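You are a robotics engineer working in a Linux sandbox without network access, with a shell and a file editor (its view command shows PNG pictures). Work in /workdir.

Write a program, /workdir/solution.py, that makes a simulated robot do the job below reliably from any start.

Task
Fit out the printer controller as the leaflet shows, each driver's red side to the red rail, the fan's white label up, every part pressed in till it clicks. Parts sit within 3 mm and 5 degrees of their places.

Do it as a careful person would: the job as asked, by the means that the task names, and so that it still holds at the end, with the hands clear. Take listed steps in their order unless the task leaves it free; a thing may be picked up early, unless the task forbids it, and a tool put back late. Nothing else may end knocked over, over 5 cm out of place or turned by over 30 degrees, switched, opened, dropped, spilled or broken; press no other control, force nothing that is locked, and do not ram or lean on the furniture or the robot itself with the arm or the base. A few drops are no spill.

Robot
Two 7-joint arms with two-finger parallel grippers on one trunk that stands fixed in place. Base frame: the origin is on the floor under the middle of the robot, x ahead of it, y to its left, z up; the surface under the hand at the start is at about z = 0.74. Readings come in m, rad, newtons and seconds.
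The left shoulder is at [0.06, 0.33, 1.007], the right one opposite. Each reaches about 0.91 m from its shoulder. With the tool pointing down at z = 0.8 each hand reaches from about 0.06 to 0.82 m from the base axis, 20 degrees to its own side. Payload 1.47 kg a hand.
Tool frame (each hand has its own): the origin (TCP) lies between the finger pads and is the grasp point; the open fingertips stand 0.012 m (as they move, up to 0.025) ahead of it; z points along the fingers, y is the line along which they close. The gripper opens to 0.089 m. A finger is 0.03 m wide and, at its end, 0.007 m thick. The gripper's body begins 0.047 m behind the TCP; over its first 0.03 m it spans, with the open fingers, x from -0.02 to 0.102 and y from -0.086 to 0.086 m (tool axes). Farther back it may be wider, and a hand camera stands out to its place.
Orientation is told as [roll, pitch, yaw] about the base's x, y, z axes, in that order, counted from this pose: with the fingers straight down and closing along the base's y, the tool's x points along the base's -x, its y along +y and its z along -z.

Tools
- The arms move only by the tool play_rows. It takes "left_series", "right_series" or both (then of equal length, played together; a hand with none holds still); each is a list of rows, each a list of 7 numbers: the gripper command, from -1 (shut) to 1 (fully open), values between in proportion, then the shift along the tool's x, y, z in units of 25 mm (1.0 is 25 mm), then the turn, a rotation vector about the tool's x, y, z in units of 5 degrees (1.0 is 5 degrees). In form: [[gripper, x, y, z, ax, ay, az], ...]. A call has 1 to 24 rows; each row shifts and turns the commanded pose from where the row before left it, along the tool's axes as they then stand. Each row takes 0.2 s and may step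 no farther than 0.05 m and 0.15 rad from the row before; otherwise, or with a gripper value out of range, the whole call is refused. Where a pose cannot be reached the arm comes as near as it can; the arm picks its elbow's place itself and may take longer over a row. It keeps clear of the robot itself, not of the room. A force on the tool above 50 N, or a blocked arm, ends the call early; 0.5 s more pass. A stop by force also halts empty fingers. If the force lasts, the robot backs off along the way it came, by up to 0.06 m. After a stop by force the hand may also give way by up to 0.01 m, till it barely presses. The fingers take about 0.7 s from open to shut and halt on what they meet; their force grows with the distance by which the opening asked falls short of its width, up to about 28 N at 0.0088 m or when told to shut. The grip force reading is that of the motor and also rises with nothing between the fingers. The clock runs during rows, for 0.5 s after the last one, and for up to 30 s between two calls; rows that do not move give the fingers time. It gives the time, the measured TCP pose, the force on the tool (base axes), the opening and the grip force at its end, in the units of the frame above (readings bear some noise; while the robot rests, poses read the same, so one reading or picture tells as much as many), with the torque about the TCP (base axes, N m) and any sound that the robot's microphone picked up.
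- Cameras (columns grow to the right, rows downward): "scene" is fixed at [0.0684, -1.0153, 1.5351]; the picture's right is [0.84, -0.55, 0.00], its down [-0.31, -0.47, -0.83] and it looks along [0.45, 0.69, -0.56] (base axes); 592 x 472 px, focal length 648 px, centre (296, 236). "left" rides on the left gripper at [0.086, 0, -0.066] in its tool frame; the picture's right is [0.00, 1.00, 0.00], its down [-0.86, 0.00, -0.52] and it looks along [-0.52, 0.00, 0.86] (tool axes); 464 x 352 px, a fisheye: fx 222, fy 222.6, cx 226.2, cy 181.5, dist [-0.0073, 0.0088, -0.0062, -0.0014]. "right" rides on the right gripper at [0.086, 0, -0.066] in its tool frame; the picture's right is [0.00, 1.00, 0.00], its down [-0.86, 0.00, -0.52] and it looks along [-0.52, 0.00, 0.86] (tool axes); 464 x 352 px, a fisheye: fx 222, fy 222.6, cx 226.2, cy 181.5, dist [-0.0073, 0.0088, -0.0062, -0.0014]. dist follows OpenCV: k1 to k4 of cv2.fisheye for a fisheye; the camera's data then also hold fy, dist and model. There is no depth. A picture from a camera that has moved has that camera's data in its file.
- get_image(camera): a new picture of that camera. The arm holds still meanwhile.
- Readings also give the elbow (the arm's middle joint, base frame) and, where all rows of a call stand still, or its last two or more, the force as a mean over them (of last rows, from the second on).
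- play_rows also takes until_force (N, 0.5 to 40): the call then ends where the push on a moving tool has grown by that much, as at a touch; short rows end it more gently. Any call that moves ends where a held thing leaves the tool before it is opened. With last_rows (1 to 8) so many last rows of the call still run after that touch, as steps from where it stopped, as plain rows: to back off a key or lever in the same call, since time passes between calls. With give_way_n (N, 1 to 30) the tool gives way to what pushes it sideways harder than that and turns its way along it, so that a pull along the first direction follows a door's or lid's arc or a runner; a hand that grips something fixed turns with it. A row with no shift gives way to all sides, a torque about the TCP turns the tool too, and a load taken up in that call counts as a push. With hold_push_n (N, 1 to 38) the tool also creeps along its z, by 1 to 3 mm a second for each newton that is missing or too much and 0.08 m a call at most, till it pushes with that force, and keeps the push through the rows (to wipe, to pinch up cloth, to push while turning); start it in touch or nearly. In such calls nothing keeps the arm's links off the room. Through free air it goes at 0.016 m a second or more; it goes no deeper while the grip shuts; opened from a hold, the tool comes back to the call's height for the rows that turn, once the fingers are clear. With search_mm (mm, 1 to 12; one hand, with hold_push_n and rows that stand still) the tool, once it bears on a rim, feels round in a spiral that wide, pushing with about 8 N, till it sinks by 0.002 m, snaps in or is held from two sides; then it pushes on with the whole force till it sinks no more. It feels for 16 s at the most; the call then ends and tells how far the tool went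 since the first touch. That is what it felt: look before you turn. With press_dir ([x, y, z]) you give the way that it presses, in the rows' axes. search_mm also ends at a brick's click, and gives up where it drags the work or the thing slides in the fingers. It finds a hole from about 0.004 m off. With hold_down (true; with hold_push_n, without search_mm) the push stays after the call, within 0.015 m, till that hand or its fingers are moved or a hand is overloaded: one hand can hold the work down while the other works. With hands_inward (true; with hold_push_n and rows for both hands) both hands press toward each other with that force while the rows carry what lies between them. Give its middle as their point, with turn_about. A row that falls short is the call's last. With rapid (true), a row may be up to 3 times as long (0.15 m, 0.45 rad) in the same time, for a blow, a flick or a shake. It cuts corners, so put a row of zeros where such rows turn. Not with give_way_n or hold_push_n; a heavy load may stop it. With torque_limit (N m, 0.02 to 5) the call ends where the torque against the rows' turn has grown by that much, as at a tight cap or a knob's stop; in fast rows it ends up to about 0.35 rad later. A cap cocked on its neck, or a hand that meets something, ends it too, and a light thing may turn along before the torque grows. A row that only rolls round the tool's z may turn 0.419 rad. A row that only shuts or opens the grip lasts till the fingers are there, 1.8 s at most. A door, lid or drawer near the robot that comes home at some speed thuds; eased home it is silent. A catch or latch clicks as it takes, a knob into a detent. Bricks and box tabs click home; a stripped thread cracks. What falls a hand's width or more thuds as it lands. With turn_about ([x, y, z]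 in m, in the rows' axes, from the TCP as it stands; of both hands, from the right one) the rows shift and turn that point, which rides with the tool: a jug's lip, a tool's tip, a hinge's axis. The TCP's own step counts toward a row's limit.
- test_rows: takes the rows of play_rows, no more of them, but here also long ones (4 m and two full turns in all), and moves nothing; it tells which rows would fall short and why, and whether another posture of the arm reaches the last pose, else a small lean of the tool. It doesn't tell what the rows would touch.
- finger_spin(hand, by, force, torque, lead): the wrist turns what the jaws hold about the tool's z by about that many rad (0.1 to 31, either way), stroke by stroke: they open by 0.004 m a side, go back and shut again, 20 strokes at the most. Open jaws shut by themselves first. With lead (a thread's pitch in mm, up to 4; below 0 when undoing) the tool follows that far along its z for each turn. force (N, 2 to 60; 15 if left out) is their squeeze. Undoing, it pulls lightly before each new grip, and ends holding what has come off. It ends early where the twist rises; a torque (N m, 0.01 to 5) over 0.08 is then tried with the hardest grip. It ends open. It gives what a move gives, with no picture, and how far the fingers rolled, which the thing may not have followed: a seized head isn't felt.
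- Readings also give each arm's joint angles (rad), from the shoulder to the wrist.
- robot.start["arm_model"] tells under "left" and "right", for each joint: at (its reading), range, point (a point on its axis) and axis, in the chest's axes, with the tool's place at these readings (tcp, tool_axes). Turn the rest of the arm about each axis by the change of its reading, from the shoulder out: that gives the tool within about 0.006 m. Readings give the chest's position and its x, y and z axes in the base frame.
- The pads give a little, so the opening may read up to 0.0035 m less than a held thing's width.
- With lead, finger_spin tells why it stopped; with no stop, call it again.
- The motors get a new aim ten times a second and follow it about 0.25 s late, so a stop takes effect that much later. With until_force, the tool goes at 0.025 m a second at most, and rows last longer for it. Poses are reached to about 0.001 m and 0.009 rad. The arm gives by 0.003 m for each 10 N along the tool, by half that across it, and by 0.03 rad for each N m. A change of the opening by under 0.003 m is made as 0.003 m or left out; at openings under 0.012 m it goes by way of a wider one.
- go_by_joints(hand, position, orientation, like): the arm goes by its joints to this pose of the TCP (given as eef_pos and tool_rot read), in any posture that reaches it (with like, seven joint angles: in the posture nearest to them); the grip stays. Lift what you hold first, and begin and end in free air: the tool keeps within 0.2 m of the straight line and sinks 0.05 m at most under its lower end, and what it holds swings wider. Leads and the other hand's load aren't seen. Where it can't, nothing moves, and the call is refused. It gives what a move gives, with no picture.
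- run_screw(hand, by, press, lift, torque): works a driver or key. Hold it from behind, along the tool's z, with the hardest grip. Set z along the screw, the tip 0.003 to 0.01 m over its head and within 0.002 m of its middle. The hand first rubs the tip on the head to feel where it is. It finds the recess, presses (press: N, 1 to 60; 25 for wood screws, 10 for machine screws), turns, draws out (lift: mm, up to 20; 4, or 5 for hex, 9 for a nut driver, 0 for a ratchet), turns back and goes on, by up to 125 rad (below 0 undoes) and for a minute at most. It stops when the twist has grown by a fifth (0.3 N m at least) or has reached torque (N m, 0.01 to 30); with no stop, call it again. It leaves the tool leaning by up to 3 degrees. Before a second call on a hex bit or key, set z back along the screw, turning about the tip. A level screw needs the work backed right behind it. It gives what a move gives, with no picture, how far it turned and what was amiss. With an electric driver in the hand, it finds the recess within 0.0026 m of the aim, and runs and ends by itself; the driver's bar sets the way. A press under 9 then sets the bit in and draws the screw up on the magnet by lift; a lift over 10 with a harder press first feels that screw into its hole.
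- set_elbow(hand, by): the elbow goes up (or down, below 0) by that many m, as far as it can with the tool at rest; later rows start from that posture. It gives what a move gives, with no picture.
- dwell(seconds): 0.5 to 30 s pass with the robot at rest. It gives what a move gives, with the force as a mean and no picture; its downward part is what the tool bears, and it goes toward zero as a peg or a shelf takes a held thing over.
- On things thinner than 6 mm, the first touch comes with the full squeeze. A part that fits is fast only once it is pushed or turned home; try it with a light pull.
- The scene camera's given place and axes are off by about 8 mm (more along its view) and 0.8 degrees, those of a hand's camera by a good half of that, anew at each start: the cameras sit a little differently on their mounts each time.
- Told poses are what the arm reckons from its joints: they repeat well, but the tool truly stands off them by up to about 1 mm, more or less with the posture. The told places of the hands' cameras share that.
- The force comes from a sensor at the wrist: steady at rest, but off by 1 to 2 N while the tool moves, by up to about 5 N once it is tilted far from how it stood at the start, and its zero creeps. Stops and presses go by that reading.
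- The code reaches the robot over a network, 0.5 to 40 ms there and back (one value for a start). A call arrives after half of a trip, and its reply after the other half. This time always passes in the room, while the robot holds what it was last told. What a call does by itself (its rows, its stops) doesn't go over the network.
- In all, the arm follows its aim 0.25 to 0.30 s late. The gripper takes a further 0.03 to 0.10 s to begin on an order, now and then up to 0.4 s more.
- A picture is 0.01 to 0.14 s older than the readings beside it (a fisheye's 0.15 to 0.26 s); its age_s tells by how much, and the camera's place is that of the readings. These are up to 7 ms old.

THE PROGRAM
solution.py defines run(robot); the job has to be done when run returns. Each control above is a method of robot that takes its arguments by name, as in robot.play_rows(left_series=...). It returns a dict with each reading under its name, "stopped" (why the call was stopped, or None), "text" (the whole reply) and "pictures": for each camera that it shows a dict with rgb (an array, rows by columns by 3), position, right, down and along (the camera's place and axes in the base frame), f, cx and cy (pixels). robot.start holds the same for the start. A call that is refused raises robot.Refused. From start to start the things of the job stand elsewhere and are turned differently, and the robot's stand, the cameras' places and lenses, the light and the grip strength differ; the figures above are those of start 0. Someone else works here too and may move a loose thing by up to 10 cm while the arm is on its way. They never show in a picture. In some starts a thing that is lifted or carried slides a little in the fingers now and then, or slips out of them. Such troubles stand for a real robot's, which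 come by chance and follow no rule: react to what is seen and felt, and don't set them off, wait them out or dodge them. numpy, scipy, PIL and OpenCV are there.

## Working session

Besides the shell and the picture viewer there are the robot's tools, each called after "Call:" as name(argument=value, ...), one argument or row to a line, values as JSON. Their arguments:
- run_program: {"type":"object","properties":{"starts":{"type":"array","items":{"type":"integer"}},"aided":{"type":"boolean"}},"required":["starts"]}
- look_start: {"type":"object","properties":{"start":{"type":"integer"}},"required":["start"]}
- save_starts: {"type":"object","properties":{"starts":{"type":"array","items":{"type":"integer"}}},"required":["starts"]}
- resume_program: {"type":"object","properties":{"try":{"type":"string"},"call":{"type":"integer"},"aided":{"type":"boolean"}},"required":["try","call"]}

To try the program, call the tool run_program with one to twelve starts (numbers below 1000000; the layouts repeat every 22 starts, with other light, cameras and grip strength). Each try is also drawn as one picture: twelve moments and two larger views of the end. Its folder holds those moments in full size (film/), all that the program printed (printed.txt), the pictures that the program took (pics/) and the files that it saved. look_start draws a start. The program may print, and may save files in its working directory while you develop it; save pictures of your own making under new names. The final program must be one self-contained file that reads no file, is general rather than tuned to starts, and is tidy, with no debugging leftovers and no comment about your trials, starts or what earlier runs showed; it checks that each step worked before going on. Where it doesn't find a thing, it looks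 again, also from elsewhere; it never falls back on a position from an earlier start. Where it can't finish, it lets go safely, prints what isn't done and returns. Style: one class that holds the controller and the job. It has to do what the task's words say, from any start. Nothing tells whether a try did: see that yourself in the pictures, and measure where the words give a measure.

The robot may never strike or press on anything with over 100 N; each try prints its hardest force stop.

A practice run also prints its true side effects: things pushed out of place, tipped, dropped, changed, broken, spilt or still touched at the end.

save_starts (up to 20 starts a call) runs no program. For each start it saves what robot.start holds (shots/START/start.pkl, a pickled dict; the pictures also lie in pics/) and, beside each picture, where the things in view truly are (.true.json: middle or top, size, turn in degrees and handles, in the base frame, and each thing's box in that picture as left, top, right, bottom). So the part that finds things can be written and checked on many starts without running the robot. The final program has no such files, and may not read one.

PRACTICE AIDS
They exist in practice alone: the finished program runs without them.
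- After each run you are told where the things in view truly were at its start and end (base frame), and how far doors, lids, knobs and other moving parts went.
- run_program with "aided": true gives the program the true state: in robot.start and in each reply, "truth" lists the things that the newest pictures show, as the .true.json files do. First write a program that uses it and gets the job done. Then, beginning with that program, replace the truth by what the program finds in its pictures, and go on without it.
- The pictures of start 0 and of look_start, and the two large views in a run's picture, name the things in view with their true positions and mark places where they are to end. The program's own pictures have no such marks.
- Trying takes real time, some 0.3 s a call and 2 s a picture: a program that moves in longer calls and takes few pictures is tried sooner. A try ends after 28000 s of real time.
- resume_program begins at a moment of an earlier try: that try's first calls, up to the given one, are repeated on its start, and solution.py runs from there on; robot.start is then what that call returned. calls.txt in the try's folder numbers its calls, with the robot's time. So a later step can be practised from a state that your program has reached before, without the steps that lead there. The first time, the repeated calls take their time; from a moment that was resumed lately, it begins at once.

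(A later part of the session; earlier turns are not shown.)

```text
Traceback (most recent call last):
  File "solution.py", line 1613, in run
    try: f.run()
         ~~~~~^^
  File "solution.py", line 1549, in run
    self.survey()
    ~~~~~~~~~~~^^
  File "solution.py", line 1065, in survey
    views = self.overview()
  File "solution.py", line 1596, in overview
    def overview(s,shift=0.): s.say('OVERVIEW'); return super().overview(shift)
                                                        ~~~~~~~~~~~~~~~~^^^^^^^
  File "solution.py", line 746, in overview
    self.take_up(hand)
    ~~~~~~~~~~~~^^^^^^
  File "solution.py", line 730, in take_up
    self.park('left' if hand == 'right' else 'right')
    ~~~~~~~~~^^^^^^^^^^^^^^^^^^^^^^^^^^^^^^^^^^^^^^^^
  File "solution.py", line 725, in park
    self.travel(hand, pose(rot(side * 130 * DEG * Z) @ DOWN, [.33, .56 * side, 1.06]))
    ~~~~~~~~~~~^^^^^^^^^^^^^^^^^^^^^^^^^^^^^^^^^^^^^^^^^^^^^^^^^^^^^^^^^^^^^^^^^^^^^^^
  File "solution.py", line 1603, in travel
    ok=super().travel(hand,target)
  File "solution.py", line 713, in travel
    self.note('travel', hand, level.round(2), fold, (goal - start).round(1))
                              ^^^^^^^^^^^
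AttributeError: 'float' object has no attribute 'round'
Traceback (most recent call last):
  File "solution.py", line 1613, in run
    try: f.run()
         ~~~~~^^
  File "solution.py", line 1549, in run
    self.survey()
    ~~~~~~~~~~~^^
  File "solution.py", line 1065, in survey
    views = self.overview()
  File "solution.py", line 1596, in overview
    def overview(s,shift=0.): s.say('OVERVIEW'); return super().overview(shift)
                                                        ~~~~~~~~~~~~~~~~^^^^^^^
  File "solution.py", line 746, in overview
    self.take_up(hand)
    ~~~~~~~~~~~~^^^^^^
  File "solution.py", line 730, in take_up
    self.park('left' if hand == 'right' else 'right')
    ~~~~~~~~~^^^^^^^^^^^^^^^^^^^^^^^^^^^^^^^^^^^^^^^^
  File "solution.py", line 725, in park
    self.travel(hand, pose(rot(side * 130 * DEG * Z) @ DOWN, [.33, .56 * side, 1.06]))
    ~~~~~~~~~~~^^^^^^^^^^^^^^^^^^^^^^^^^^^^^^^^^^^^^^^^^^^^^^^^^^^^^^^^^^^^^^^^^^^^^^^
  File "solution.py", line 1603, in travel
    ok=super().travel(hand,target)
  File "solution.py", line 713, in travel
    self.note('travel', hand, level.round(2), fold, (goal - start).round(1))
                              ^^^^^^^^^^^
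AttributeError: 'float' object has no attribute 'round'

calls 0 pics 0 cpu 1 clock 0.0 MB 140 real 2

start 138: the program ran to its end; ended at 0 s after 0 calls; force stops 0; side effects: none; picture: runs/015_start138/film.png
truly, at the start (base frame, m): controller case middle [0.43, -0.038, 0.757], turned 157.0 degrees; driver module middle [0.712, -0.24, 0.76], turned -86.0 degrees; driver module middle [0.441, -0.245, 0.748], turned 102.0 degrees; driver module middle [0.742, -0.188, 0.76], turned -14.0 degrees; driver module middle [0.456, 0.077, 0.748], turned -49.0 degrees; driver module middle [0.569, -0.085, 0.76], turned 6.0 degrees; terminal plug middle [0.624, -0.176, 0.758], turned 26.0 degrees; terminal plug middle [0.54, -0.312, 0.758], turned -10.0 degrees; terminal plug middle [0.673, -0.214, 0.758], turned -122.0 degrees; flat fuse middle [0.479, 0.245, 0.755], turned -92.0 degrees; flat fuse middle [0.536, 0.299, 0.755], turned -16.0 degrees; wifi module middle [0.505, 0.22, 0.767], turned -90.0 degrees; controller lid middle [0.683, 0.177, 0.774], turned 90.0 degrees; lid fan middle [0.579, -0.016, 0.762], turned 177.0 degrees; controller kit board middle [0.611, -0.015, 0.75], turned -90.0 degrees
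truly, at the end (base frame, m): controller case middle [0.43, -0.038, 0.757], turned 157.0 degrees; driver module middle [0.712, -0.24, 0.76], turned -86.0 degrees; driver module middle [0.441, -0.245, 0.748], turned 102.0 degrees; driver module middle [0.742, -0.188, 0.76], turned -14.0 degrees; driver module middle [0.456, 0.077, 0.748], turned -49.0 degrees; driver module middle [0.569, -0.085, 0.76], turned 6.0 degrees; terminal plug middle [0.624, -0.176, 0.758], turned 26.0 degrees; terminal plug middle [0.54, -0.312, 0.758], turned -10.0 degrees; terminal plug middle [0.673, -0.214, 0.758], turned -122.0 degrees; flat fuse middle [0.479, 0.245, 0.755], turned -92.0 degrees; flat fuse middle [0.536, 0.299, 0.755], turned -16.0 degrees; wifi module middle [0.505, 0.22, 0.767], turned -90.0 degrees; controller lid middle [0.683, 0.177, 0.774], turned 90.0 degrees; lid fan middle [0.579, -0.016, 0.762], turned 177.0 degrees; controller kit board middle [0.611, -0.015, 0.75], turned -90.0 degrees
[0/0] OVERVIEW
Traceback (most recent call last):
  File "solution.py", line 1613, in run
    try: f.run()
         ~~~~~^^
  File "solution.py", line 1549, in run
    self.survey()
    ~~~~~~~~~~~^^
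  File "solution.py", line 1065, in survey
    views = self.overview()
  File "solution.py", line 1596, in overview
    def overview(s,shift=0.): s.say('OVERVIEW'); return super().overview(shift)
                                                        ~~~~~~~~~~~~~~~~^^^^^^^
  File "solution.py", line 746, in overview
    self.take_up(hand)
    ~~~~~~~~~~~~^^^^^^
  File "solution.py", line 730, in take_up
    self.park('left' if hand == 'right' else 'right')
    ~~~~~~~~~^^^^^^^^^^^^^^^^^^^^^^^^^^^^^^^^^^^^^^^^
  File "solution.py", line 725, in park
    self.travel(hand, pose(rot(side * 130 * DEG * Z) @ DOWN, [.33, .56 * side, 1.06]))
    ~~~~~~~~~~~^^^^^^^^^^^^^^^^^^^^^^^^^^^^^^^^^^^^^^^^^^^^^^^^^^^^^^^^^^^^^^^^^^^^^^^
  File "solution.py", line 1603, in travel
    ok=super().travel(hand,target)
  File "solution.py", line 713, in travel
    self.note('travel', hand, level.round(2), fold, (goal - start).round(1))
                              ^^^^^^^^^^^
AttributeError: 'float' object has no attribute 'round'
Traceback (most recent call last):
  File "solution.py", line 1613, in run
    try: f.run()
         ~~~~~^^
  File "solution.py", line 1549, in run
    self.survey()
    ~~~~~~~~~~~^^
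  File "solution.py", line 1065, in survey
    views = self.overview()
  File "solution.py", line 1596, in overview
    def overview(s,shift=0.): s.say('OVERVIEW'); return super().overview(shift)
                                                        ~~~~~~~~~~~~~~~~^^^^^^^
  File "solution.py", line 746, in overview
    self.take_up(hand)
    ~~~~~~~~~~~~^^^^^^
  File "solution.py", line 730, in take_up
    self.park('left' if hand == 'right' else 'right')
    ~~~~~~~~~^^^^^^^^^^^^^^^^^^^^^^^^^^^^^^^^^^^^^^^^
  File "solution.py", line 725, in park
    self.travel(hand, pose(rot(side * 130 * DEG * Z) @ DOWN, [.33, .56 * side, 1.06]))
    ~~~~~~~~~~~^^^^^^^^^^^^^^^^^^^^^^^^^^^^^^^^^^^^^^^^^^^^^^^^^^^^^^^^^^^^^^^^^^^^^^^
  File "solution.py", line 1603, in travel
    ok=super().travel(hand,target)
  File "solution.py", line 713, in travel
    self.note('travel', hand, level.round(2), fold, (goal - start).round(1))
                              ^^^^^^^^^^^
AttributeError: 'float' object has no attribute 'round'

calls 0 pics 0 cpu 1 clock 0.0 MB 139 real 1

start 139: the program ran to its end; ended at 0 s after 0 calls; force stops 0; side effects: none; picture: runs/015_start139/film.png
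truly, at the start (base frame, m): controller case middle [0.549, -0.04, 0.762], turned -90.0 degrees; driver module middle [0.658, -0.368, 0.76], turned -157.0 degrees; driver module middle [0.411, -0.07, 0.748], turned 156.0 degrees; driver module middle [0.599, -0.362, 0.76], turned -5.0 degrees; driver module middle [0.458, -0.059, 0.753], turned -174.0 degrees; driver module middle [0.643, -0.327, 0.76], turned -20.0 degrees; terminal plug middle [0.738, -0.237, 0.758], turned -139.0 degrees; terminal plug middle [0.535, -0.343, 0.758], turned 87.0 degrees; terminal plug middle [0.5, -0.317, 0.758], turned 71.0 degrees; flat fuse middle [0.424, 0.11, 0.743], turned 47.0 degrees; flat fuse middle [0.508, 0.243, 0.755], turned 42.0 degrees; wifi module middle [0.504, 0.195, 0.767], turned -90.0 degrees; controller lid middle [0.66, 0.158, 0.774], turned 57.0 degrees; lid fan middle [0.665, 0.002, 0.762], turned -139.0 degrees; controller kit board middle [0.609, -0.04, 0.75], turned -90.0 degrees
truly, at the end (base frame, m): controller case middle [0.549, -0.04, 0.762], turned -90.0 degrees; driver module middle [0.658, -0.368, 0.76], turned -157.0 degrees; driver module middle [0.411, -0.07, 0.748], turned 156.0 degrees; driver module middle [0.599, -0.362, 0.76], turned -5.0 degrees; driver module middle [0.458, -0.059, 0.753], turned -174.0 degrees; driver module middle [0.643, -0.327, 0.76], turned -20.0 degrees; terminal plug middle [0.738, -0.237, 0.758], turned -139.0 degrees; terminal plug middle [0.535, -0.343, 0.758], turned 87.0 degrees; terminal plug middle [0.5, -0.317, 0.758], turned 71.0 degrees; flat fuse middle [0.424, 0.11, 0.743], turned 47.0 degrees; flat fuse middle [0.508, 0.243, 0.755], turned 42.0 degrees; wifi module middle [0.504, 0.195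, 0.767], turned -90.0 degrees; controller lid middle [0.66, 0.158, 0.774], turned 57.0 degrees; lid fan middle [0.665, 0.002, 0.762], turned -139.0 degrees; controller kit board middle [0.609, -0.04, 0.75], turned -90.0 degrees
[0/0] OVERVIEW
Traceback (most recent call last):
  File "solution.py", line 1613, in run
    try: f.run()
         ~~~~~^^
  File "solution.py", line 1549, in run
    self.survey()
    ~~~~~~~~~~~^^
  File "solution.py", line 1065, in survey
    views = self.overview()
  File "solution.py", line 1596, in overview
    def overview(s,shift=0.): s.say('OVERVIEW'); return super().overview(shift)
                                                        ~~~~~~~~~~~~~~~~^^^^^^^
  File "solution.py", line 746, in overview
    self.take_up(hand)
    ~~~~~~~~~~~~^^^^^^
  File "solution.py", line 730, in take_up
    self.park('left' if hand == 'right' else 'right')
    ~~~~~~~~~^^^^^^^^^^^^^^^^^^^^^^^^^^^^^^^^^^^^^^^^
  File "solution.py", line 725, in park
    self.travel(hand, pose(rot(side * 130 * DEG * Z) @ DOWN, [.33, .56 * side, 1.06]))
    ~~~~~~~~~~~^^^^^^^^^^^^^^^^^^^^^^^^^^^^^^^^^^^^^^^^^^^^^^^^^^^^^^^^^^^^^^^^^^^^^^^
  File "solution.py", line 1603, in travel
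    ok=super().travel(hand,target)
  File "solution.py", line 713, in travel
    self.note('travel', hand, level.round(2), fold, (goal - start).round(1))
                              ^^^^^^^^^^^
AttributeError: 'float' object has no attribute 'round'
Traceback (most recent call last):
  File "solution.py", line 1613, in run
    try: f.run()
         ~~~~~^^
  File "solution.py", line 1549, in run
    self.survey()
    ~~~~~~~~~~~^^
  File "solution.py", line 1065, in survey
    views = self.overview()
  File "solution.py", line 1596, in overview
    def overview(s,shift=0.): s.say('OVERVIEW'); return super().overview(shift)
                                                        ~~~~~~~~~~~~~~~~^^^^^^^
  File "solution.py", line 746, in overview
    self.take_up(hand)
    ~~~~~~~~~~~~^^^^^^
  File "solution.py", line 730, in take_up
    self.park('left' if hand == 'right' else 'right')
    ~~~~~~~~~^^^^^^^^^^^^^^^^^^^^^^^^^^^^^^^^^^^^^^^^
  File "solution.py", line 725, in park
    self.travel(hand, pose(rot(side * 130 * DEG * Z) @ DOWN, [.33, .56 * side, 1.06]))
    ~~~~~~~~~~~^^^^^^^^^^^^^^^^^^^^^^^^^^^^^^^^^^^^^^^^^^^^^^^^^^^^^^^^^^^^^^^^^^^^^^^
  File "solution.py", line 1603, in travel
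    ok=super().travel(hand,target)
  File "solution.py", line 713, in travel
    self.note('travel', hand, level.round(2), fold, (goal - start).round(1))
                              ^^^^^^^^^^^
AttributeError: 'float' object has no attribute 'round'

calls 0 pics 0 cpu 1 clock 0.0 MB 140 real 2

start 142: the program ran to its end; ended at 0 s after 0 calls; force stops 0; side effects: none; picture: runs/015_start142/film.png
truly, at the start (base frame, m): controller case middle [0.457, -0.023, 0.759], turned -4.0 degrees; driver module middle [0.678, -0.245, 0.76], turned 81.0 degrees; driver module middle [0.429, -0.104, 0.748], turned -76.0 degrees; driver module middle [0.496, -0.327, 0.76], turned -72.0 degrees; driver module middle [0.435, -0.268, 0.748], turned -59.0 degrees; driver module middle [0.602, -0.233, 0.76], turned -70.0 degrees; terminal plug middle [0.669, -0.359, 0.758], turned -71.0 degrees; terminal plug middle [0.706, -0.332, 0.758], turned 136.0 degrees; terminal plug middle [0.624, -0.347, 0.758], turned 139.0 degrees; flat fuse middle [0.51, -0.112, 0.755], turned -19.0 degrees; flat fuse middle [0.44, 0.073, 0.743], turned 123.0 degrees; wifi module middle [0.504, 0.195, 0.767], turned -90.0 degrees; controller lid middle [0.611, 0.184, 0.774], turned 93.0 degrees; lid fan middle [0.722, -0.153, 0.762], turned -29.0 degrees; controller kit board middle [0.609, -0.04, 0.75], turned -90.0 degrees; microfibre cloth middle [0.608, -0.513, 0.76], its own corners [[0.596, -0.498, 0.741], [0.553, -0.582, 0.741], [0.68, -0.527, 0.741], [0.673, -0.41, 0.741]], 22% lying open
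truly, at the end (base frame, m): controller case middle [0.457, -0.023, 0.759], turned -4.0 degrees; driver module middle [0.678, -0.245, 0.76], turned 81.0 degrees; driver module middle [0.429, -0.104, 0.748], turned -76.0 degrees; driver module middle [0.496, -0.327, 0.76], turned -72.0 degrees; driver module middle [0.435, -0.268, 0.748], turned -59.0 degrees; driver module middle [0.602, -0.233, 0.76], turned -70.0 degrees; terminal plug middle [0.669, -0.359, 0.758], turned -71.0 degrees; terminal plug middle [0.706, -0.332, 0.758], turned 136.0 degrees; terminal plug middle [0.624, -0.347, 0.758], turned 139.0 degrees; flat fuse middle [0.51, -0.112, 0.755], turned -19.0 degrees; flat fuse middle [0.44, 0.073, 0.743], turned 123.0 degrees; wifi module middle [0.504, 0.195, 0.767], turned -90.0 degrees; controller lid middle [0.611, 0.184, 0.774], turned 93.0 degrees; lid fan middle [0.722, -0.153, 0.762], turned -29.0 degrees; controller kit board middle [0.609, -0.04, 0.75], turned -90.0 degrees; microfibre cloth middle [0.608, -0.513, 0.76], its own corners [[0.596, -0.498, 0.741], [0.553, -0.582, 0.741], [0.68, -0.527, 0.741], [0.673, -0.41, 0.741]], 22% lying open
[0/0] OVERVIEW
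Traceback (most recent call last):
  File "solution.py", line 1613, in run
    try: f.run()
         ~~~~~^^
  File "solution.py", line 1549, in run
    self.survey()
    ~~~~~~~~~~~^^
  File "solution.py", line 1065, in survey
    views = self.overview()
  File "solution.py", line 1596, in overview
    def overview(s,shift=0.): s.say('OVERVIEW'); return super().overview(shift)
                                                        ~~~~~~~~~~~~~~~~^^^^^^^
  File "solution.py", line 746, in overview
    self.take_up(hand)
    ~~~~~~~~~~~~^^^^^^
  File "solution.py", line 730, in take_up
    self.park('left' if hand == 'right' else 'right')
    ~~~~~~~~~^^^^^^^^^^^^^^^^^^^^^^^^^^^^^^^^^^^^^^^^
  File "solution.py", line 725, in park
    self.travel(hand, pose(rot(side * 130 * DEG * Z) @ DOWN, [.33, .56 * side, 1.06]))
    ~~~~~~~~~~~^^^^^^^^^^^^^^^^^^^^^^^^^^^^^^^^^^^^^^^^^^^^^^^^^^^^^^^^^^^^^^^^^^^^^^^
  File "solution.py", line 1603, in travel
    ok=super().travel(hand,target)
  File "solution.py", line 713, in travel
    self.note('travel', hand, level.round(2), fold, (goal - start).round(1))
                              ^^^^^^^^^^^
AttributeError: 'float' object has no attribute 'round'
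Traceback (most recent call last):
  File "solution.py", line 1613, in run
    try: f.run()
         ~~~~~^^
  File "solution.py", line 1549, in run
    self.survey()
    ~~~~~~~~~~~^^
  File "solution.py", line 1065, in survey
    views = self.overview()
  File "solution.py", line 1596, in overview
    def overview(s,shift=0.): s.say('OVERVIEW'); return super().overview(shift)
                                                        ~~~~~~~~~~~~~~~~^^^^^^^
  File "solution.py", line 746, in overview
    self.take_up(hand)
    ~~~~~~~~~~~~^^^^^^
  File "solution.py", line 730, in take_up
    self.park('left' if hand == 'right' else 'right')
    ~~~~~~~~~^^^^^^^^^^^^^^^^^^^^^^^^^^^^^^^^^^^^^^^^
  File "solution.py", line 725, in park
    self.travel(hand, pose(rot(side * 130 * DEG * Z) @ DOWN, [.33, .56 * side, 1.06]))
    ~~~~~~~~~~~^^^^^^^^^^^^^^^^^^^^^^^^^^^^^^^^^^^^^^^^^^^^^^^^^^^^^^^^^^^^^^^^^^^^^^^
  File "solution.py", line 1603, in travel
    ok=super().travel(hand,target)
  File "solution.py", line 713, in travel
    self.note('travel', hand, level.round(2), fold, (goal - start).round(1))
                              ^^^^^^^^^^^
AttributeError: 'float' object has no attribute 'round'

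calls 0 pics 0 cpu 1 clock 0.0 MB 140 real 1

start 143: the program ran to its end; ended at 0 s after 0 calls; force stops 0; side effects: none; picture: runs/015_start143/film.png
truly, at the start (base frame, m): controller case middle [0.699, 0.06, 0.762], turned -90.0 degrees; driver module middle [0.719, 0.174, 0.76], turned 9.0 degrees; driver module middle [0.589, -0.071, 0.748], turned -124.0 degrees; driver module middle [0.779, -0.228, 0.76], turned 116.0 degrees; driver module middle [0.586, 0.122, 0.748], turned 101.0 degrees; driver module middle [0.728, -0.164, 0.76], turned -174.0 degrees; terminal plug middle [0.758, -0.266, 0.758], turned -13.0 degrees; terminal plug middle [0.742, -0.214, 0.758], turned -84.0 degrees; terminal plug middle [0.837, -0.199, 0.758], turned 103.0 degrees; flat fuse middle [0.59, 0.2, 0.743], turned 12.0 degrees; flat fuse middle [0.608, -0.023, 0.743], turned -170.0 degrees; wifi module middle [0.654, 0.295, 0.767], turned -90.0 degrees; controller lid middle [0.768, 0.3, 0.774], turned -45.0 degrees; lid fan middle [0.83, -0.053, 0.762], turned -41.0 degrees
truly, at the end (base frame, m): controller case middle [0.699, 0.06, 0.762], turned -90.0 degrees; driver module middle [0.719, 0.174, 0.76], turned 9.0 degrees; driver module middle [0.589, -0.071, 0.748], turned -124.0 degrees; driver module middle [0.779, -0.228, 0.76], turned 116.0 degrees; driver module middle [0.586, 0.122, 0.748], turned 101.0 degrees; driver module middle [0.728, -0.164, 0.76], turned -174.0 degrees; terminal plug middle [0.758, -0.266, 0.758], turned -13.0 degrees; terminal plug middle [0.742, -0.214, 0.758], turned -84.0 degrees; terminal plug middle [0.837, -0.199, 0.758], turned 103.0 degrees; flat fuse middle [0.59, 0.2, 0.743], turned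 12.0 degrees; flat fuse middle [0.608, -0.023, 0.743], turned -170.0 degrees; wifi module middle [0.654, 0.295, 0.767], turned -90.0 degrees; controller lid middle [0.768, 0.3, 0.774], turned -45.0 degrees; lid fan middle [0.83, -0.053, 0.762], turned -41.0 degrees
[0/0] OVERVIEW
Traceback (most recent call last):
  File "solution.py", line 1613, in run
    try: f.run()
         ~~~~~^^
  File "solution.py", line 1549, in run
    self.survey()
    ~~~~~~~~~~~^^
  File "solution.py", line 1065, in survey
    views = self.overview()
  File "solution.py", line 1596, in overview
    def overview(s,shift=0.): s.say('OVERVIEW'); return super().overview(shift)
                                                        ~~~~~~~~~~~~~~~~^^^^^^^
  File "solution.py", line 746, in overview
    self.take_up(hand)
    ~~~~~~~~~~~~^^^^^^
  File "solution.py", line 730, in take_up
    self.park('left' if hand == 'right' else 'right')
    ~~~~~~~~~^^^^^^^^^^^^^^^^^^^^^^^^^^^^^^^^^^^^^^^^
  File "solution.py", line 725, in park
    self.travel(hand, pose(rot(side * 130 * DEG * Z) @ DOWN, [.33, .56 * side, 1.06]))
    ~~~~~~~~~~~^^^^^^^^^^^^^^^^^^^^^^^^^^^^^^^^^^^^^^^^^^^^^^^^^^^^^^^^^^^^^^^^^^^^^^^
  File "solution.py", line 1603, in travel
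    ok=super().travel(hand,target)
  File "solution.py", line 713, in travel
    self.note('travel', hand, level.round(2), fold, (goal - start).round(1))
                              ^^^^^^^^^^^
AttributeError: 'float' object has no attribute 'round'
Traceback (most recent call last):
  File "solution.py", line 1613, in run
    try: f.run()
         ~~~~~^^
  File "solution.py", line 1549, in run
    self.survey()
    ~~~~~~~~~~~^^
  File "solution.py", line 1065, in survey
    views = self.overview()
  File "solution.py", line 1596, in overview
    def overview(s,shift=0.): s.say('OVERVIEW'); return super().overview(shift)
                                                        ~~~~~~~~~~~~~~~~^^^^^^^
  File "solution.py", line 746, in overview
    self.take_up(hand)
    ~~~~~~~~~~~~^^^^^^
  File "solution.py", line 730, in take_up
    self.park('left' if hand == 'right' else 'right')
    ~~~~~~~~~^^^^^^^^^^^^^^^^^^^^^^^^^^^^^^^^^^^^^^^^
  File "solution.py", line 725, in park
    self.travel(hand, pose(rot(side * 130 * DEG * Z) @ DOWN, [.33, .56 * side, 1.06]))
    ~~~~~~~~~~~^^^^^^^^^^^^^^^^^^^^^^^^^^^^^^^^^^^^^^^^^^^^^^^^^^^^^^^^^^^^^^^^^^^^^^^
  File "solution.py", line 1603, in travel
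    ok=super().travel(hand,target)
  File "solution.py", line 713, in travel
    self.note('travel', hand, level.round(2), fold, (goal - start).round(1))
                              ^^^^^^^^^^^
AttributeError: 'float' object has no attribute 'round'

calls 0 pics 0 cpu 1 clock 0.0 MB 139 real 1

start 146: the program ran to its end; ended at 0 s after 0 calls; force stops 0; side effects: none; picture: runs/015_start146/film.png
truly, at the start (base frame, m): controller case middle [0.53, -0.034, 0.76], turned -8.0 degrees; driver module middle [0.788, -0.258, 0.76], turned -46.0 degrees; driver module middle [0.535, -0.184, 0.76], turned -98.0 degrees; driver module middle [0.695, -0.315, 0.76], turned -139.0 degrees; driver module middle [0.49, -0.206, 0.748], turned 25.0 degrees; driver module middle [0.754, -0.182, 0.76], turned 156.0 degrees; terminal plug middle [0.632, -0.201, 0.758], turned -132.0 degrees; terminal plug middle [0.561, -0.32, 0.758], turned 33.0 degrees; terminal plug middle [0.73, -0.243, 0.758], turned 64.0 degrees; flat fuse middle [0.55, -0.136, 0.755], turned -41.0 degrees; flat fuse middle [0.558, 0.064, 0.755], turned 7.0 degrees; wifi module middle [0.562, 0.212, 0.767], turned -90.0 degrees; controller lid middle [0.702, 0.186, 0.774], turned 119.0 degrees; lid fan middle [0.729, -0.093, 0.762], turned 129.0 degrees; controller kit board middle [0.669, -0.022, 0.75], turned -90.0 degrees
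truly, at the end (base frame, m): controller case middle [0.53, -0.034, 0.76], turned -8.0 degrees; driver module middle [0.788, -0.258, 0.76], turned -46.0 degrees; driver module middle [0.535, -0.184, 0.76], turned -98.0 degrees; driver module middle [0.695, -0.315, 0.76], turned -139.0 degrees; driver module middle [0.49, -0.206, 0.748], turned 25.0 degrees; driver module middle [0.754, -0.182, 0.76], turned 156.0 degrees; terminal plug middle [0.632, -0.201, 0.758], turned -132.0 degrees; terminal plug middle [0.561, -0.32, 0.758], turned 33.0 degrees; terminal plug middle [0.73, -0.243, 0.758], turned 64.0 degrees; flat fuse middle [0.55, -0.136, 0.755], turned -41.0 degrees; flat fuse middle [0.558, 0.064, 0.755], turned 7.0 degrees; wifi module middle [0.562, 0.212, 0.767], turned -90.0 degrees; controller lid middle [0.702, 0.186, 0.774], turned 119.0 degrees; lid fan middle [0.729, -0.093, 0.762], turned 129.0 degrees; controller kit board middle [0.669, -0.022, 0.75], turned -90.0 degrees
[0/0] OVERVIEW
Traceback (most recent call last):
  File "solution.py", line 1613, in run
    try: f.run()
         ~~~~~^^
  File "solution.py", line 1549, in run
    self.survey()
    ~~~~~~~~~~~^^
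  File "solution.py", line 1065, in survey
    views = self.overview()
  File "solution.py", line 1596, in overview
    def overview(s,shift=0.): s.say('OVERVIEW'); return super().overview(shift)
                                                        ~~~~~~~~~~~~~~~~^^^^^^^
  File "solution.py", line 746, in overview
    self.take_up(hand)
    ~~~~~~~~~~~~^^^^^^
  File "solution.py", line 730, in take_up
    self.park('left' if hand == 'right' else 'right')
    ~~~~~~~~~^^^^^^^^^^^^^^^^^^^^^^^^^^^^^^^^^^^^^^^^
  File "solution.py", line 725, in park
    self.travel(hand, pose(rot(side * 130 * DEG * Z) @ DOWN, [.33, .56 * side, 1.06]))
    ~~~~~~~~~~~^^^^^^^^^^^^^^^^^^^^^^^^^^^^^^^^^^^^^^^^^^^^^^^^^^^^^^^^^^^^^^^^^^^^^^^
  File "solution.py", line 1603, in travel
    ok=super().travel(hand,target)
  File "solution.py", line 713, in travel
    self.note('travel', hand, level.round(2), fold, (goal - start).round(1))
                              ^^^^^^^^^^^
AttributeError: 'float' object has no attribute 'round'
Traceback (most recent call last):
  File "solution.py", line 1613, in run
    try: f.run()
         ~~~~~^^
  File "solution.py", line 1549, in run
    self.survey()
    ~~~~~~~~~~~^^
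  File "solution.py", line 1065, in survey
    views = self.overview()
  File "solution.py", line 1596, in overview
    def overview(s,shift=0.): s.say('OVERVIEW'); return super().overview(shift)
                                                        ~~~~~~~~~~~~~~~~^^^^^^^
  File "solution.py", line 746, in overview
    self.take_up(hand)
    ~~~~~~~~~~~~^^^^^^
  File "solution.py", line 730, in take_up
    self.park('left' if hand == 'right' else 'right')
    ~~~~~~~~~^^^^^^^^^^^^^^^^^^^^^^^^^^^^^^^^^^^^^^^^
  File "solution.py", line 725, in park
    self.travel(hand, pose(rot(side * 130 * DEG * Z) @ DOWN, [.33, .56 * side, 1.06]))
    ~~~~~~~~~~~^^^^^^^^^^^^^^^^^^^^^^^^^^^^^^^^^^^^^^^^^^^^^^^^^^^^^^^^^^^^^^^^^^^^^^^
  File "solution.py", line 1603, in travel
    ok=super().travel(hand,target)
  File "solution.py", line 713, in travel
    self.note('travel', hand, level.round(2), fold, (goal - start).round(1))
                              ^^^^^^^^^^^
AttributeError: 'float' object has no attribute 'round'

calls 0 pics 0 cpu 1 clock 0.0 MB 140 real 1

start 147: the program ran to its end; ended at 0 s after 0 calls; force stops 0; side effects: none; picture: runs/015_start147/film.png
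truly, at the start (base frame, m): controller case middle [0.549, -0.04, 0.762], turned -90.0 degrees; driver module middle [0.551, -0.396, 0.75], turned -104.0 degrees; driver module middle [0.452, -0.285, 0.748], turned 29.0 degrees; driver module middle [0.733, -0.181, 0.76], turned -3.0 degrees; driver module middle [0.401, -0.057, 0.748], turned -169.0 degrees; driver module middle [0.529, -0.329, 0.76], turned -125.0 degrees; terminal plug middle [0.721, -0.265, 0.758], turned -2.0 degrees; terminal plug middle [0.662, -0.381, 0.751], turned -167.0 degrees; terminal plug middle [0.741, -0.223, 0.758], turned 28.0 degrees; flat fuse middle [0.547, 0.106, 0.755], turned -31.0 degrees; flat fuse middle [0.477, 0.092, 0.755], turned 75.0 degrees; wifi module middle [0.504, 0.195, 0.767], turned -90.0 degrees; controller lid middle [0.606, 0.213, 0.774], turned -179.0 degrees; lid fan middle [0.636, 0.105, 0.762], turned -21.0 degrees; controller kit board middle [0.609, -0.04, 0.75], turned -90.0 degrees
truly, at the end (base frame, m): controller case middle [0.549, -0.04, 0.762], turned -90.0 degrees; driver module middle [0.551, -0.396, 0.75], turned -104.0 degrees; driver module middle [0.452, -0.285, 0.748], turned 29.0 degrees; driver module middle [0.733, -0.181, 0.76], turned -3.0 degrees; driver module middle [0.401, -0.057, 0.748], turned -169.0 degrees; driver module middle [0.529, -0.329, 0.76], turned -125.0 degrees; terminal plug middle [0.721, -0.265, 0.758], turned -2.0 degrees; terminal plug middle [0.662, -0.381, 0.751], turned -167.0 degrees; terminal plug middle [0.741, -0.223, 0.758], turned 28.0 degrees; flat fuse middle [0.547, 0.106, 0.755], turned -31.0 degrees; flat fuse middle [0.477, 0.092, 0.755], turned 75.0 degrees; wifi module middle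 [0.504, 0.195, 0.767], turned -90.0 degrees; controller lid middle [0.606, 0.213, 0.774], turned -179.0 degrees; lid fan middle [0.636, 0.105, 0.762], turned -21.0 degrees; controller kit board middle [0.609, -0.04, 0.75], turned -90.0 degrees
[0/0] OVERVIEW
Traceback (most recent call last):
  File "solution.py", line 1613, in run
    try: f.run()
         ~~~~~^^
  File "solution.py", line 1549, in run
    self.survey()
    ~~~~~~~~~~~^^
  File "solution.py", line 1065, in survey
    views = self.overview()
  File "solution.py", line 1596, in overview
    def overview(s,shift=0.): s.say('OVERVIEW'); return super().overview(shift)
                                                        ~~~~~~~~~~~~~~~~^^^^^^^
  File "solution.py", line 746, in overview
    self.take_up(hand)
    ~~~~~~~~~~~~^^^^^^
  File "solution.py", line 730, in take_up
    self.park('left' if hand == 'right' else 'right')
    ~~~~~~~~~^^^^^^^^^^^^^^^^^^^^^^^^^^^^^^^^^^^^^^^^
  File "solution.py", line 725, in park
    self.travel(hand, pose(rot(side * 130 * DEG * Z) @ DOWN, [.33, .56 * side, 1.06]))
    ~~~~~~~~~~~^^^^^^^^^^^^^^^^^^^^^^^^^^^^^^^^^^^^^^^^^^^^^^^^^^^^^^^^^^^^^^^^^^^^^^^
  File "solution.py", line 1603, in travel
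    ok=super().travel(hand,target)
  File "solution.py", line 713, in travel
    self.note('travel', hand, level.round(2), fold, (goal - start).round(1))
                              ^^^^^^^^^^^
AttributeError: 'float' object has no attribute 'round'
Traceback (most recent call last):
  File "solution.py", line 1613, in run
    try: f.run()
         ~~~~~^^
  File "solution.py", line 1549, in run
    self.survey()
    ~~~~~~~~~~~^^
  File "solution.py", line 1065, in survey
    views = self.overview()
  File "solution.py", line 1596, in overview
    def overview(s,shift=0.): s.say('OVERVIEW'); return super().overview(shift)
                                                        ~~~~~~~~~~~~~~~~^^^^^^^
  File "solution.py", line 746, in overview
    self.take_up(hand)
    ~~~~~~~~~~~~^^^^^^
  File "solution.py", line 730, in take_up
    self.park('left' if hand == 'right' else 'right')
    ~~~~~~~~~^^^^^^^^^^^^^^^^^^^^^^^^^^^^^^^^^^^^^^^^
  File "solution.py", line 725, in park
    self.travel(hand, pose(rot(side * 130 * DEG * Z) @ DOWN, [.33, .56 * side, 1.06]))
    ~~~~~~~~~~~^^^^^^^^^^^^^^^^^^^^^^^^^^^^^^^^^^^^^^^^^^^^^^^^^^^^^^^^^^^^^^^^^^^^^^^
  File "solution.py", line 1603, in travel
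    ok=super().travel(hand,target)
  File "solution.py", line 713, in travel
    self.note('travel', hand, level.round(2), fold, (goal - start).round(1))
                              ^^^^^^^^^^^
AttributeError: 'float' object has no attribute 'round'

calls 0 pics 0 cpu 1 clock 0.0 MB 139 real 2

start 150: the program ran to its end; ended at 0 s after 0 calls; force stops 0; side effects: none; picture: runs/015_start150/film.png
truly, at the start (base frame, m): controller case middle [0.699, -0.14, 0.762], turned -90.0 degrees; driver module middle [0.866, -0.299, 0.76], turned -102.0 degrees; driver module middle [0.59, -0.258, 0.748], turned 127.0 degrees; driver module middle [0.765, -0.34, 0.76], turned 103.0 degrees; driver module middle [0.591, -0.156, 0.748], turned 52.0 degrees; driver module middle [0.715, -0.033, 0.76], turned 176.0 degrees; terminal plug middle [0.71, -0.46, 0.758], turned 135.0 degrees; terminal plug middle [0.834, -0.419, 0.758], turned -5.0 degrees; terminal plug middle [0.661, -0.392, 0.758], turned -85.0 degrees; flat fuse middle [0.569, -0.029, 0.743], turned -153.0 degrees; flat fuse middle [0.605, -0.112, 0.743], turned 24.0 degrees; wifi module middle [0.654, 0.095, 0.767], turned -90.0 degrees; controller lid middle [0.744, 0.101, 0.774], turned -104.0 degrees; lid fan middle [0.833, -0.225, 0.762], turned 163.0 degrees; controller kit board middle [0.759, -0.14, 0.75], turned -90.0 degrees
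truly, at the end (base frame, m): controller case middle [0.699, -0.14, 0.762], turned -90.0 degrees; driver module middle [0.866, -0.299, 0.76], turned -102.0 degrees; driver module middle [0.59, -0.258, 0.748], turned 127.0 degrees; driver module middle [0.765, -0.34, 0.76], turned 103.0 degrees; driver module middle [0.591, -0.156, 0.748], turned 52.0 degrees; driver module middle [0.715, -0.033, 0.76], turned 176.0 degrees; terminal plug middle [0.71, -0.46, 0.758], turned 135.0 degrees; terminal plug middle [0.834, -0.419, 0.758], turned -5.0 degrees; terminal plug middle [0.661, -0.392, 0.758], turned -85.0 degrees; flat fuse middle [0.569, -0.029, 0.743], turned -153.0 degrees; flat fuse middle [0.605, -0.112, 0.743], turned 24.0 degrees; wifi module middle [0.654, 0.095, 0.767], turned -90.0 degrees; controller lid middle [0.744, 0.101, 0.774], turned -104.0 degrees; lid fan middle [0.833, -0.225, 0.762], turned 163.0 degrees; controller kit board middle [0.759, -0.14, 0.75], turned -90.0 degrees
[0/0] OVERVIEW
Traceback (most recent call last):
  File "solution.py", line 1613, in run
    try: f.run()
         ~~~~~^^
  File "solution.py", line 1549, in run
    self.survey()
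    ~~~~~~~~~~~^^
  File "solution.py", line 1065, in survey
    views = self.overview()
  File "solution.py", line 1596, in overview
    def overview(s,shift=0.): s.say('OVERVIEW'); return super().overview(shift)
                                                        ~~~~~~~~~~~~~~~~^^^^^^^
  File "solution.py", line 746, in overview
    self.take_up(hand)
    ~~~~~~~~~~~~^^^^^^
  File "solution.py", line 730, in take_up
    self.park('left' if hand == 'right' else 'right')
    ~~~~~~~~~^^^^^^^^^^^^^^^^^^^^^^^^^^^^^^^^^^^^^^^^
  File "solution.py", line 725, in park
    self.travel(hand, pose(rot(side * 130 * DEG * Z) @ DOWN, [.33, .56 * side, 1.06]))
    ~~~~~~~~~~~^^^^^^^^^^^^^^^^^^^^^^^^^^^^^^^^^^^^^^^^^^^^^^^^^^^^^^^^^^^^^^^^^^^^^^^
  File "solution.py", line 1603, in travel
    ok=super().travel(hand,target)
  File "solution.py", line 713, in travel
    self.note('travel', hand, level.round(2), fold, (goal - start).round(1))
                              ^^^^^^^^^^^
AttributeError: 'float' object has no attribute 'round'
Traceback (most recent call last):
  File "solution.py", line 1613, in run
    try: f.run()
         ~~~~~^^
  File "solution.py", line 1549, in run
    self.survey()
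    ~~~~~~~~~~~^^
  File "solution.py", line 1065, in survey
    views = self.overview()
  File "solution.py", line 1596, in overview
    def overview(s,shift=0.): s.say('OVERVIEW'); return super().overview(shift)
                                                        ~~~~~~~~~~~~~~~~^^^^^^^
  File "solution.py", line 746, in overview
    self.take_up(hand)
    ~~~~~~~~~~~~^^^^^^
  File "solution.py", line 730, in take_up
    self.park('left' if hand == 'right' else 'right')
    ~~~~~~~~~^^^^^^^^^^^^^^^^^^^^^^^^^^^^^^^^^^^^^^^^
  File "solution.py", line 725, in park
    self.travel(hand, pose(rot(side * 130 * DEG * Z) @ DOWN, [.33, .56 * side, 1.06]))
    ~~~~~~~~~~~^^^^^^^^^^^^^^^^^^^^^^^^^^^^^^^^^^^^^^^^^^^^^^^^^^^^^^^^^^^^^^^^^^^^^^^
  File "solution.py", line 1603, in travel
    ok=super().travel(hand,target)
  File "solution.py", line 713, in travel
    self.note('travel', hand, level.round(2), fold, (goal - start).round(1))
                              ^^^^^^^^^^^
AttributeError: 'float' object has no attribute 'round'

calls 0 pics 0 cpu 1 clock 0.0 MB 139 real 1

start 151: the program ran to its end; ended at 0 s after 0 calls; force stops 0; side effects: none; picture: runs/015_start151/film.png
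truly, at the start (base frame, m): controller case middle [0.599, -0.09, 0.762], turned -90.0 degrees; driver module middle [0.769, -0.36, 0.76], turned 173.0 degrees; driver module middle [0.49, -0.164, 0.748], turned 172.0 degrees; driver module middle [0.641, -0.219, 0.76], turned 146.0 degrees; driver module middle [0.466, -0.166, 0.748], turned 77.0 degrees; driver module middle [0.615, -0.4, 0.76], turned 99.0 degrees; terminal plug middle [0.697, -0.349, 0.758], turned 15.0 degrees; terminal plug middle [0.814, -0.226, 0.749], turned -72.0 degrees; terminal plug middle [0.735, -0.252, 0.758], turned -48.0 degrees; flat fuse middle [0.498, -0.071, 0.75], turned 87.0 degrees; flat fuse middle [0.572, 0.041, 0.755], turned -29.0 degrees; wifi module middle [0.554, 0.145, 0.767], turned -90.0 degrees; controller lid middle [0.713, 0.13, 0.774], turned 47.0 degrees; lid fan middle [0.788, -0.014, 0.762], turned 62.0 degrees; controller kit board middle [0.659, -0.09, 0.75], turned -90.0 degrees
truly, at the end (base frame, m): controller case middle [0.599, -0.09, 0.762], turned -90.0 degrees; driver module middle [0.769, -0.36, 0.76], turned 173.0 degrees; driver module middle [0.49, -0.164, 0.748], turned 172.0 degrees; driver module middle [0.641, -0.219, 0.76], turned 146.0 degrees; driver module middle [0.466, -0.166, 0.748], turned 77.0 degrees; driver module middle [0.615, -0.4, 0.76], turned 99.0 degrees; terminal plug middle [0.697, -0.349, 0.758], turned 15.0 degrees; terminal plug middle [0.814, -0.226, 0.749], turned -72.0 degrees; terminal plug middle [0.735, -0.252, 0.758], turned -48.0 degrees; flat fuse middle [0.498, -0.071, 0.75], turned 87.0 degrees; flat fuse middle [0.572, 0.041, 0.755], turned -29.0 degrees; wifi module middle [0.554, 0.145, 0.767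], turned -90.0 degrees; controller lid middle [0.713, 0.13, 0.774], turned 47.0 degrees; lid fan middle [0.788, -0.014, 0.762], turned 62.0 degrees; controller kit board middle [0.659, -0.09, 0.75], turned -90.0 degrees
[0/0] OVERVIEW
Traceback (most recent call last):
  File "solution.py", line 1613, in run
    try: f.run()
         ~~~~~^^
  File "solution.py", line 1549, in run
    self.survey()
    ~~~~~~~~~~~^^
  File "solution.py", line 1065, in survey
    views = self.overview()
  File "solution.py", line 1596, in overview
    def overview(s,shift=0.): s.say('OVERVIEW'); return super().overview(shift)
                                                        ~~~~~~~~~~~~~~~~^^^^^^^
  File "solution.py", line 746, in overview
    self.take_up(hand)
    ~~~~~~~~~~~~^^^^^^
  File "solution.py", line 730, in take_up
    self.park('left' if hand == 'right' else 'right')
    ~~~~~~~~~^^^^^^^^^^^^^^^^^^^^^^^^^^^^^^^^^^^^^^^^
  File "solution.py", line 725, in park
    self.travel(hand, pose(rot(side * 130 * DEG * Z) @ DOWN, [.33, .56 * side, 1.06]))
    ~~~~~~~~~~~^^^^^^^^^^^^^^^^^^^^^^^^^^^^^^^^^^^^^^^^^^^^^^^^^^^^^^^^^^^^^^^^^^^^^^^
  File "solution.py", line 1603, in travel
    ok=super().travel(hand,target)
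  File "solution.py", line 713, in travel
    self.note('travel', hand, level.round(2), fold, (goal - start).round(1))
                              ^^^^^^^^^^^
AttributeError: 'float' object has no attribute 'round'
Traceback (most recent call last):
  File "solution.py", line 1613, in run
    try: f.run()
         ~~~~~^^
  File "solution.py", line 1549, in run
    self.survey()
    ~~~~~~~~~~~^^
  File "solution.py", line 1065, in survey
    views = self.overview()
  File "solution.py", line 1596, in overview
    def overview(s,shift=0.): s.say('OVERVIEW'); return super().overview(shift)
                                                        ~~~~~~~~~~~~~~~~^^^^^^^
  File "solution.py", line 746, in overview
    self.take_up(hand)
    ~~~~~~~~~~~~^^^^^^
  File "solution.py", line 730, in take_up
    self.park('left' if hand == 'right' else 'right')
    ~~~~~~~~~^^^^^^^^^^^^^^^^^^^^^^^^^^^^^^^^^^^^^^^^
  File "solution.py", line 725, in park
    self.travel(hand, pose(rot(side * 130 * DEG * Z) @ DOWN, [.33, .56 * side, 1.06]))
    ~~~~~~~~~~~^^^^^^^^^^^^^^^^^^^^^^^^^^^^^^^^^^^^^^^^^^^^^^^^^^^^^^^^^^^^^^^^^^^^^^^
  File "solution.py", line 1603, in travel
    ok=super().travel(hand,target)
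  File "solution.py", line 713, in travel
    self.note('travel', hand, level.round(2), fold, (goal - start).round(1))
                              ^^^^^^^^^^^
AttributeError: 'float' object has no attribute 'round'

calls 0 pics 0 cpu 1 clock 0.0 MB 139 real 1

start 152: the program ran to its end; ended at 0 s after 0 calls; force stops 0; side effects: none; picture: runs/015_start152/film.png
truly, at the start (base frame, m): controller case middle [0.603, 0.017, 0.762], turned -91.0 degrees; driver module middle [0.786, -0.137, 0.76], turned 51.0 degrees; driver module middle [0.497, -0.051, 0.75], turned -164.0 degrees; driver module middle [0.731, -0.283, 0.76], turned -176.0 degrees; driver module middle [0.484, 0.153, 0.748], turned 57.0 degrees; driver module middle [0.634, -0.356, 0.751], turned 85.0 degrees; terminal plug middle [0.742, -0.243, 0.758], turned -85.0 degrees; terminal plug middle [0.695, -0.274, 0.758], turned -2.0 degrees; terminal plug middle [0.724, -0.145, 0.758], turned 8.0 degrees; flat fuse middle [0.462, 0.046, 0.743], turned -53.0 degrees; flat fuse middle [0.535, 0.185, 0.755], turned 54.0 degrees; wifi module middle [0.564, 0.253, 0.767], turned -91.0 degrees; controller lid middle [0.657, 0.21, 0.774], turned 98.0 degrees; lid fan middle [0.769, 0.009, 0.762], turned -18.0 degrees; controller kit board middle [0.663, 0.016, 0.75], turned -91.0 degrees
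truly, at the end (base frame, m): controller case middle [0.603, 0.017, 0.762], turned -91.0 degrees; driver module middle [0.786, -0.137, 0.76], turned 51.0 degrees; driver module middle [0.497, -0.051, 0.75], turned -164.0 degrees; driver module middle [0.731, -0.283, 0.76], turned -176.0 degrees; driver module middle [0.484, 0.153, 0.748], turned 57.0 degrees; driver module middle [0.634, -0.356, 0.751], turned 85.0 degrees; terminal plug middle [0.742, -0.243, 0.758], turned -85.0 degrees; terminal plug middle [0.695, -0.274, 0.758], turned -2.0 degrees; terminal plug middle [0.724, -0.145, 0.758], turned 8.0 degrees; flat fuse middle [0.462, 0.046, 0.743], turned -53.0 degrees; flat fuse middle [0.535, 0.185, 0.755], turned 54.0 degrees; wifi module middle [0.564, 0.253, 0.767], turned -91.0 degrees; controller lid middle [0.657, 0.21, 0.774], turned 98.0 degrees; lid fan middle [0.769, 0.009, 0.762], turned -18.0 degrees; controller kit board middle [0.663, 0.016, 0.75], turned -91.0 degrees
[0/0] OVERVIEW
Traceback (most recent call last):
  File "solution.py", line 1613, in run
    try: f.run()
         ~~~~~^^
  File "solution.py", line 1549, in run
    self.survey()
    ~~~~~~~~~~~^^
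  File "solution.py", line 1065, in survey
    views = self.overview()
  File "solution.py", line 1596, in overview
    def overview(s,shift=0.): s.say('OVERVIEW'); return super().overview(shift)
                                                        ~~~~~~~~~~~~~~~~^^^^^^^
  File "solution.py", line 746, in overview
    self.take_up(hand)
    ~~~~~~~~~~~~^^^^^^
  File "solution.py", line 730, in take_up
    self.park('left' if hand == 'right' else 'right')
    ~~~~~~~~~^^^^^^^^^^^^^^^^^^^^^^^^^^^^^^^^^^^^^^^^
  File "solution.py", line 725, in park
    self.travel(hand, pose(rot(side * 130 * DEG * Z) @ DOWN, [.33, .56 * side, 1.06]))
    ~~~~~~~~~~~^^^^^^^^^^^^^^^^^^^^^^^^^^^^^^^^^^^^^^^^^^^^^^^^^^^^^^^^^^^^^^^^^^^^^^^
  File "solution.py", line 1603, in travel
    ok=super().travel(hand,target)
  File "solution.py", line 713, in travel
    self.note('travel', hand, level.round(2), fold, (goal - start).round(1))
                              ^^^^^^^^^^^
AttributeError: 'float' object has no attribute 'round'
Traceback (most recent call last):
  File "solution.py", line 1613, in run
    try: f.run()
         ~~~~~^^
  File "solution.py", line 1549, in run
    self.survey()
    ~~~~~~~~~~~^^
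  File "solution.py", line 1065, in survey
    views = self.overview()
  File "solution.py", line 1596, in overview
    def overview(s,shift=0.): s.say('OVERVIEW'); return super().overview(shift)
                                                        ~~~~~~~~~~~~~~~~^^^^^^^
  File "solution.py", line 746, in overview
    self.take_up(hand)
    ~~~~~~~~~~~~^^^^^^
  File "solution.py", line 730, in take_up
    self.park('left' if hand == 'right' else 'right')
    ~~~~~~~~~^^^^^^^^^^^^^^^^^^^^^^^^^^^^^^^^^^^^^^^^
  File "solution.py", line 725, in park
    self.travel(hand, pose(rot(side * 130 * DEG * Z) @ DOWN, [.33, .56 * side, 1.06]))
    ~~~~~~~~~~~^^^^^^^^^^^^^^^^^^^^^^^^^^^^^^^^^^^^^^^^^^^^^^^^^^^^^^^^^^^^^^^^^^^^^^^
  File "solution.py", line 1603, in travel
    ok=super().travel(hand,target)
  File "solution.py", line 713, in travel
    self.note('travel', hand, level.round(2), fold, (goal - start).round(1))
                              ^^^^^^^^^^^
AttributeError: 'float' object has no attribute 'round'

calls 0 pics 0 cpu 1 clock 0.0 MB 139 real 1
```

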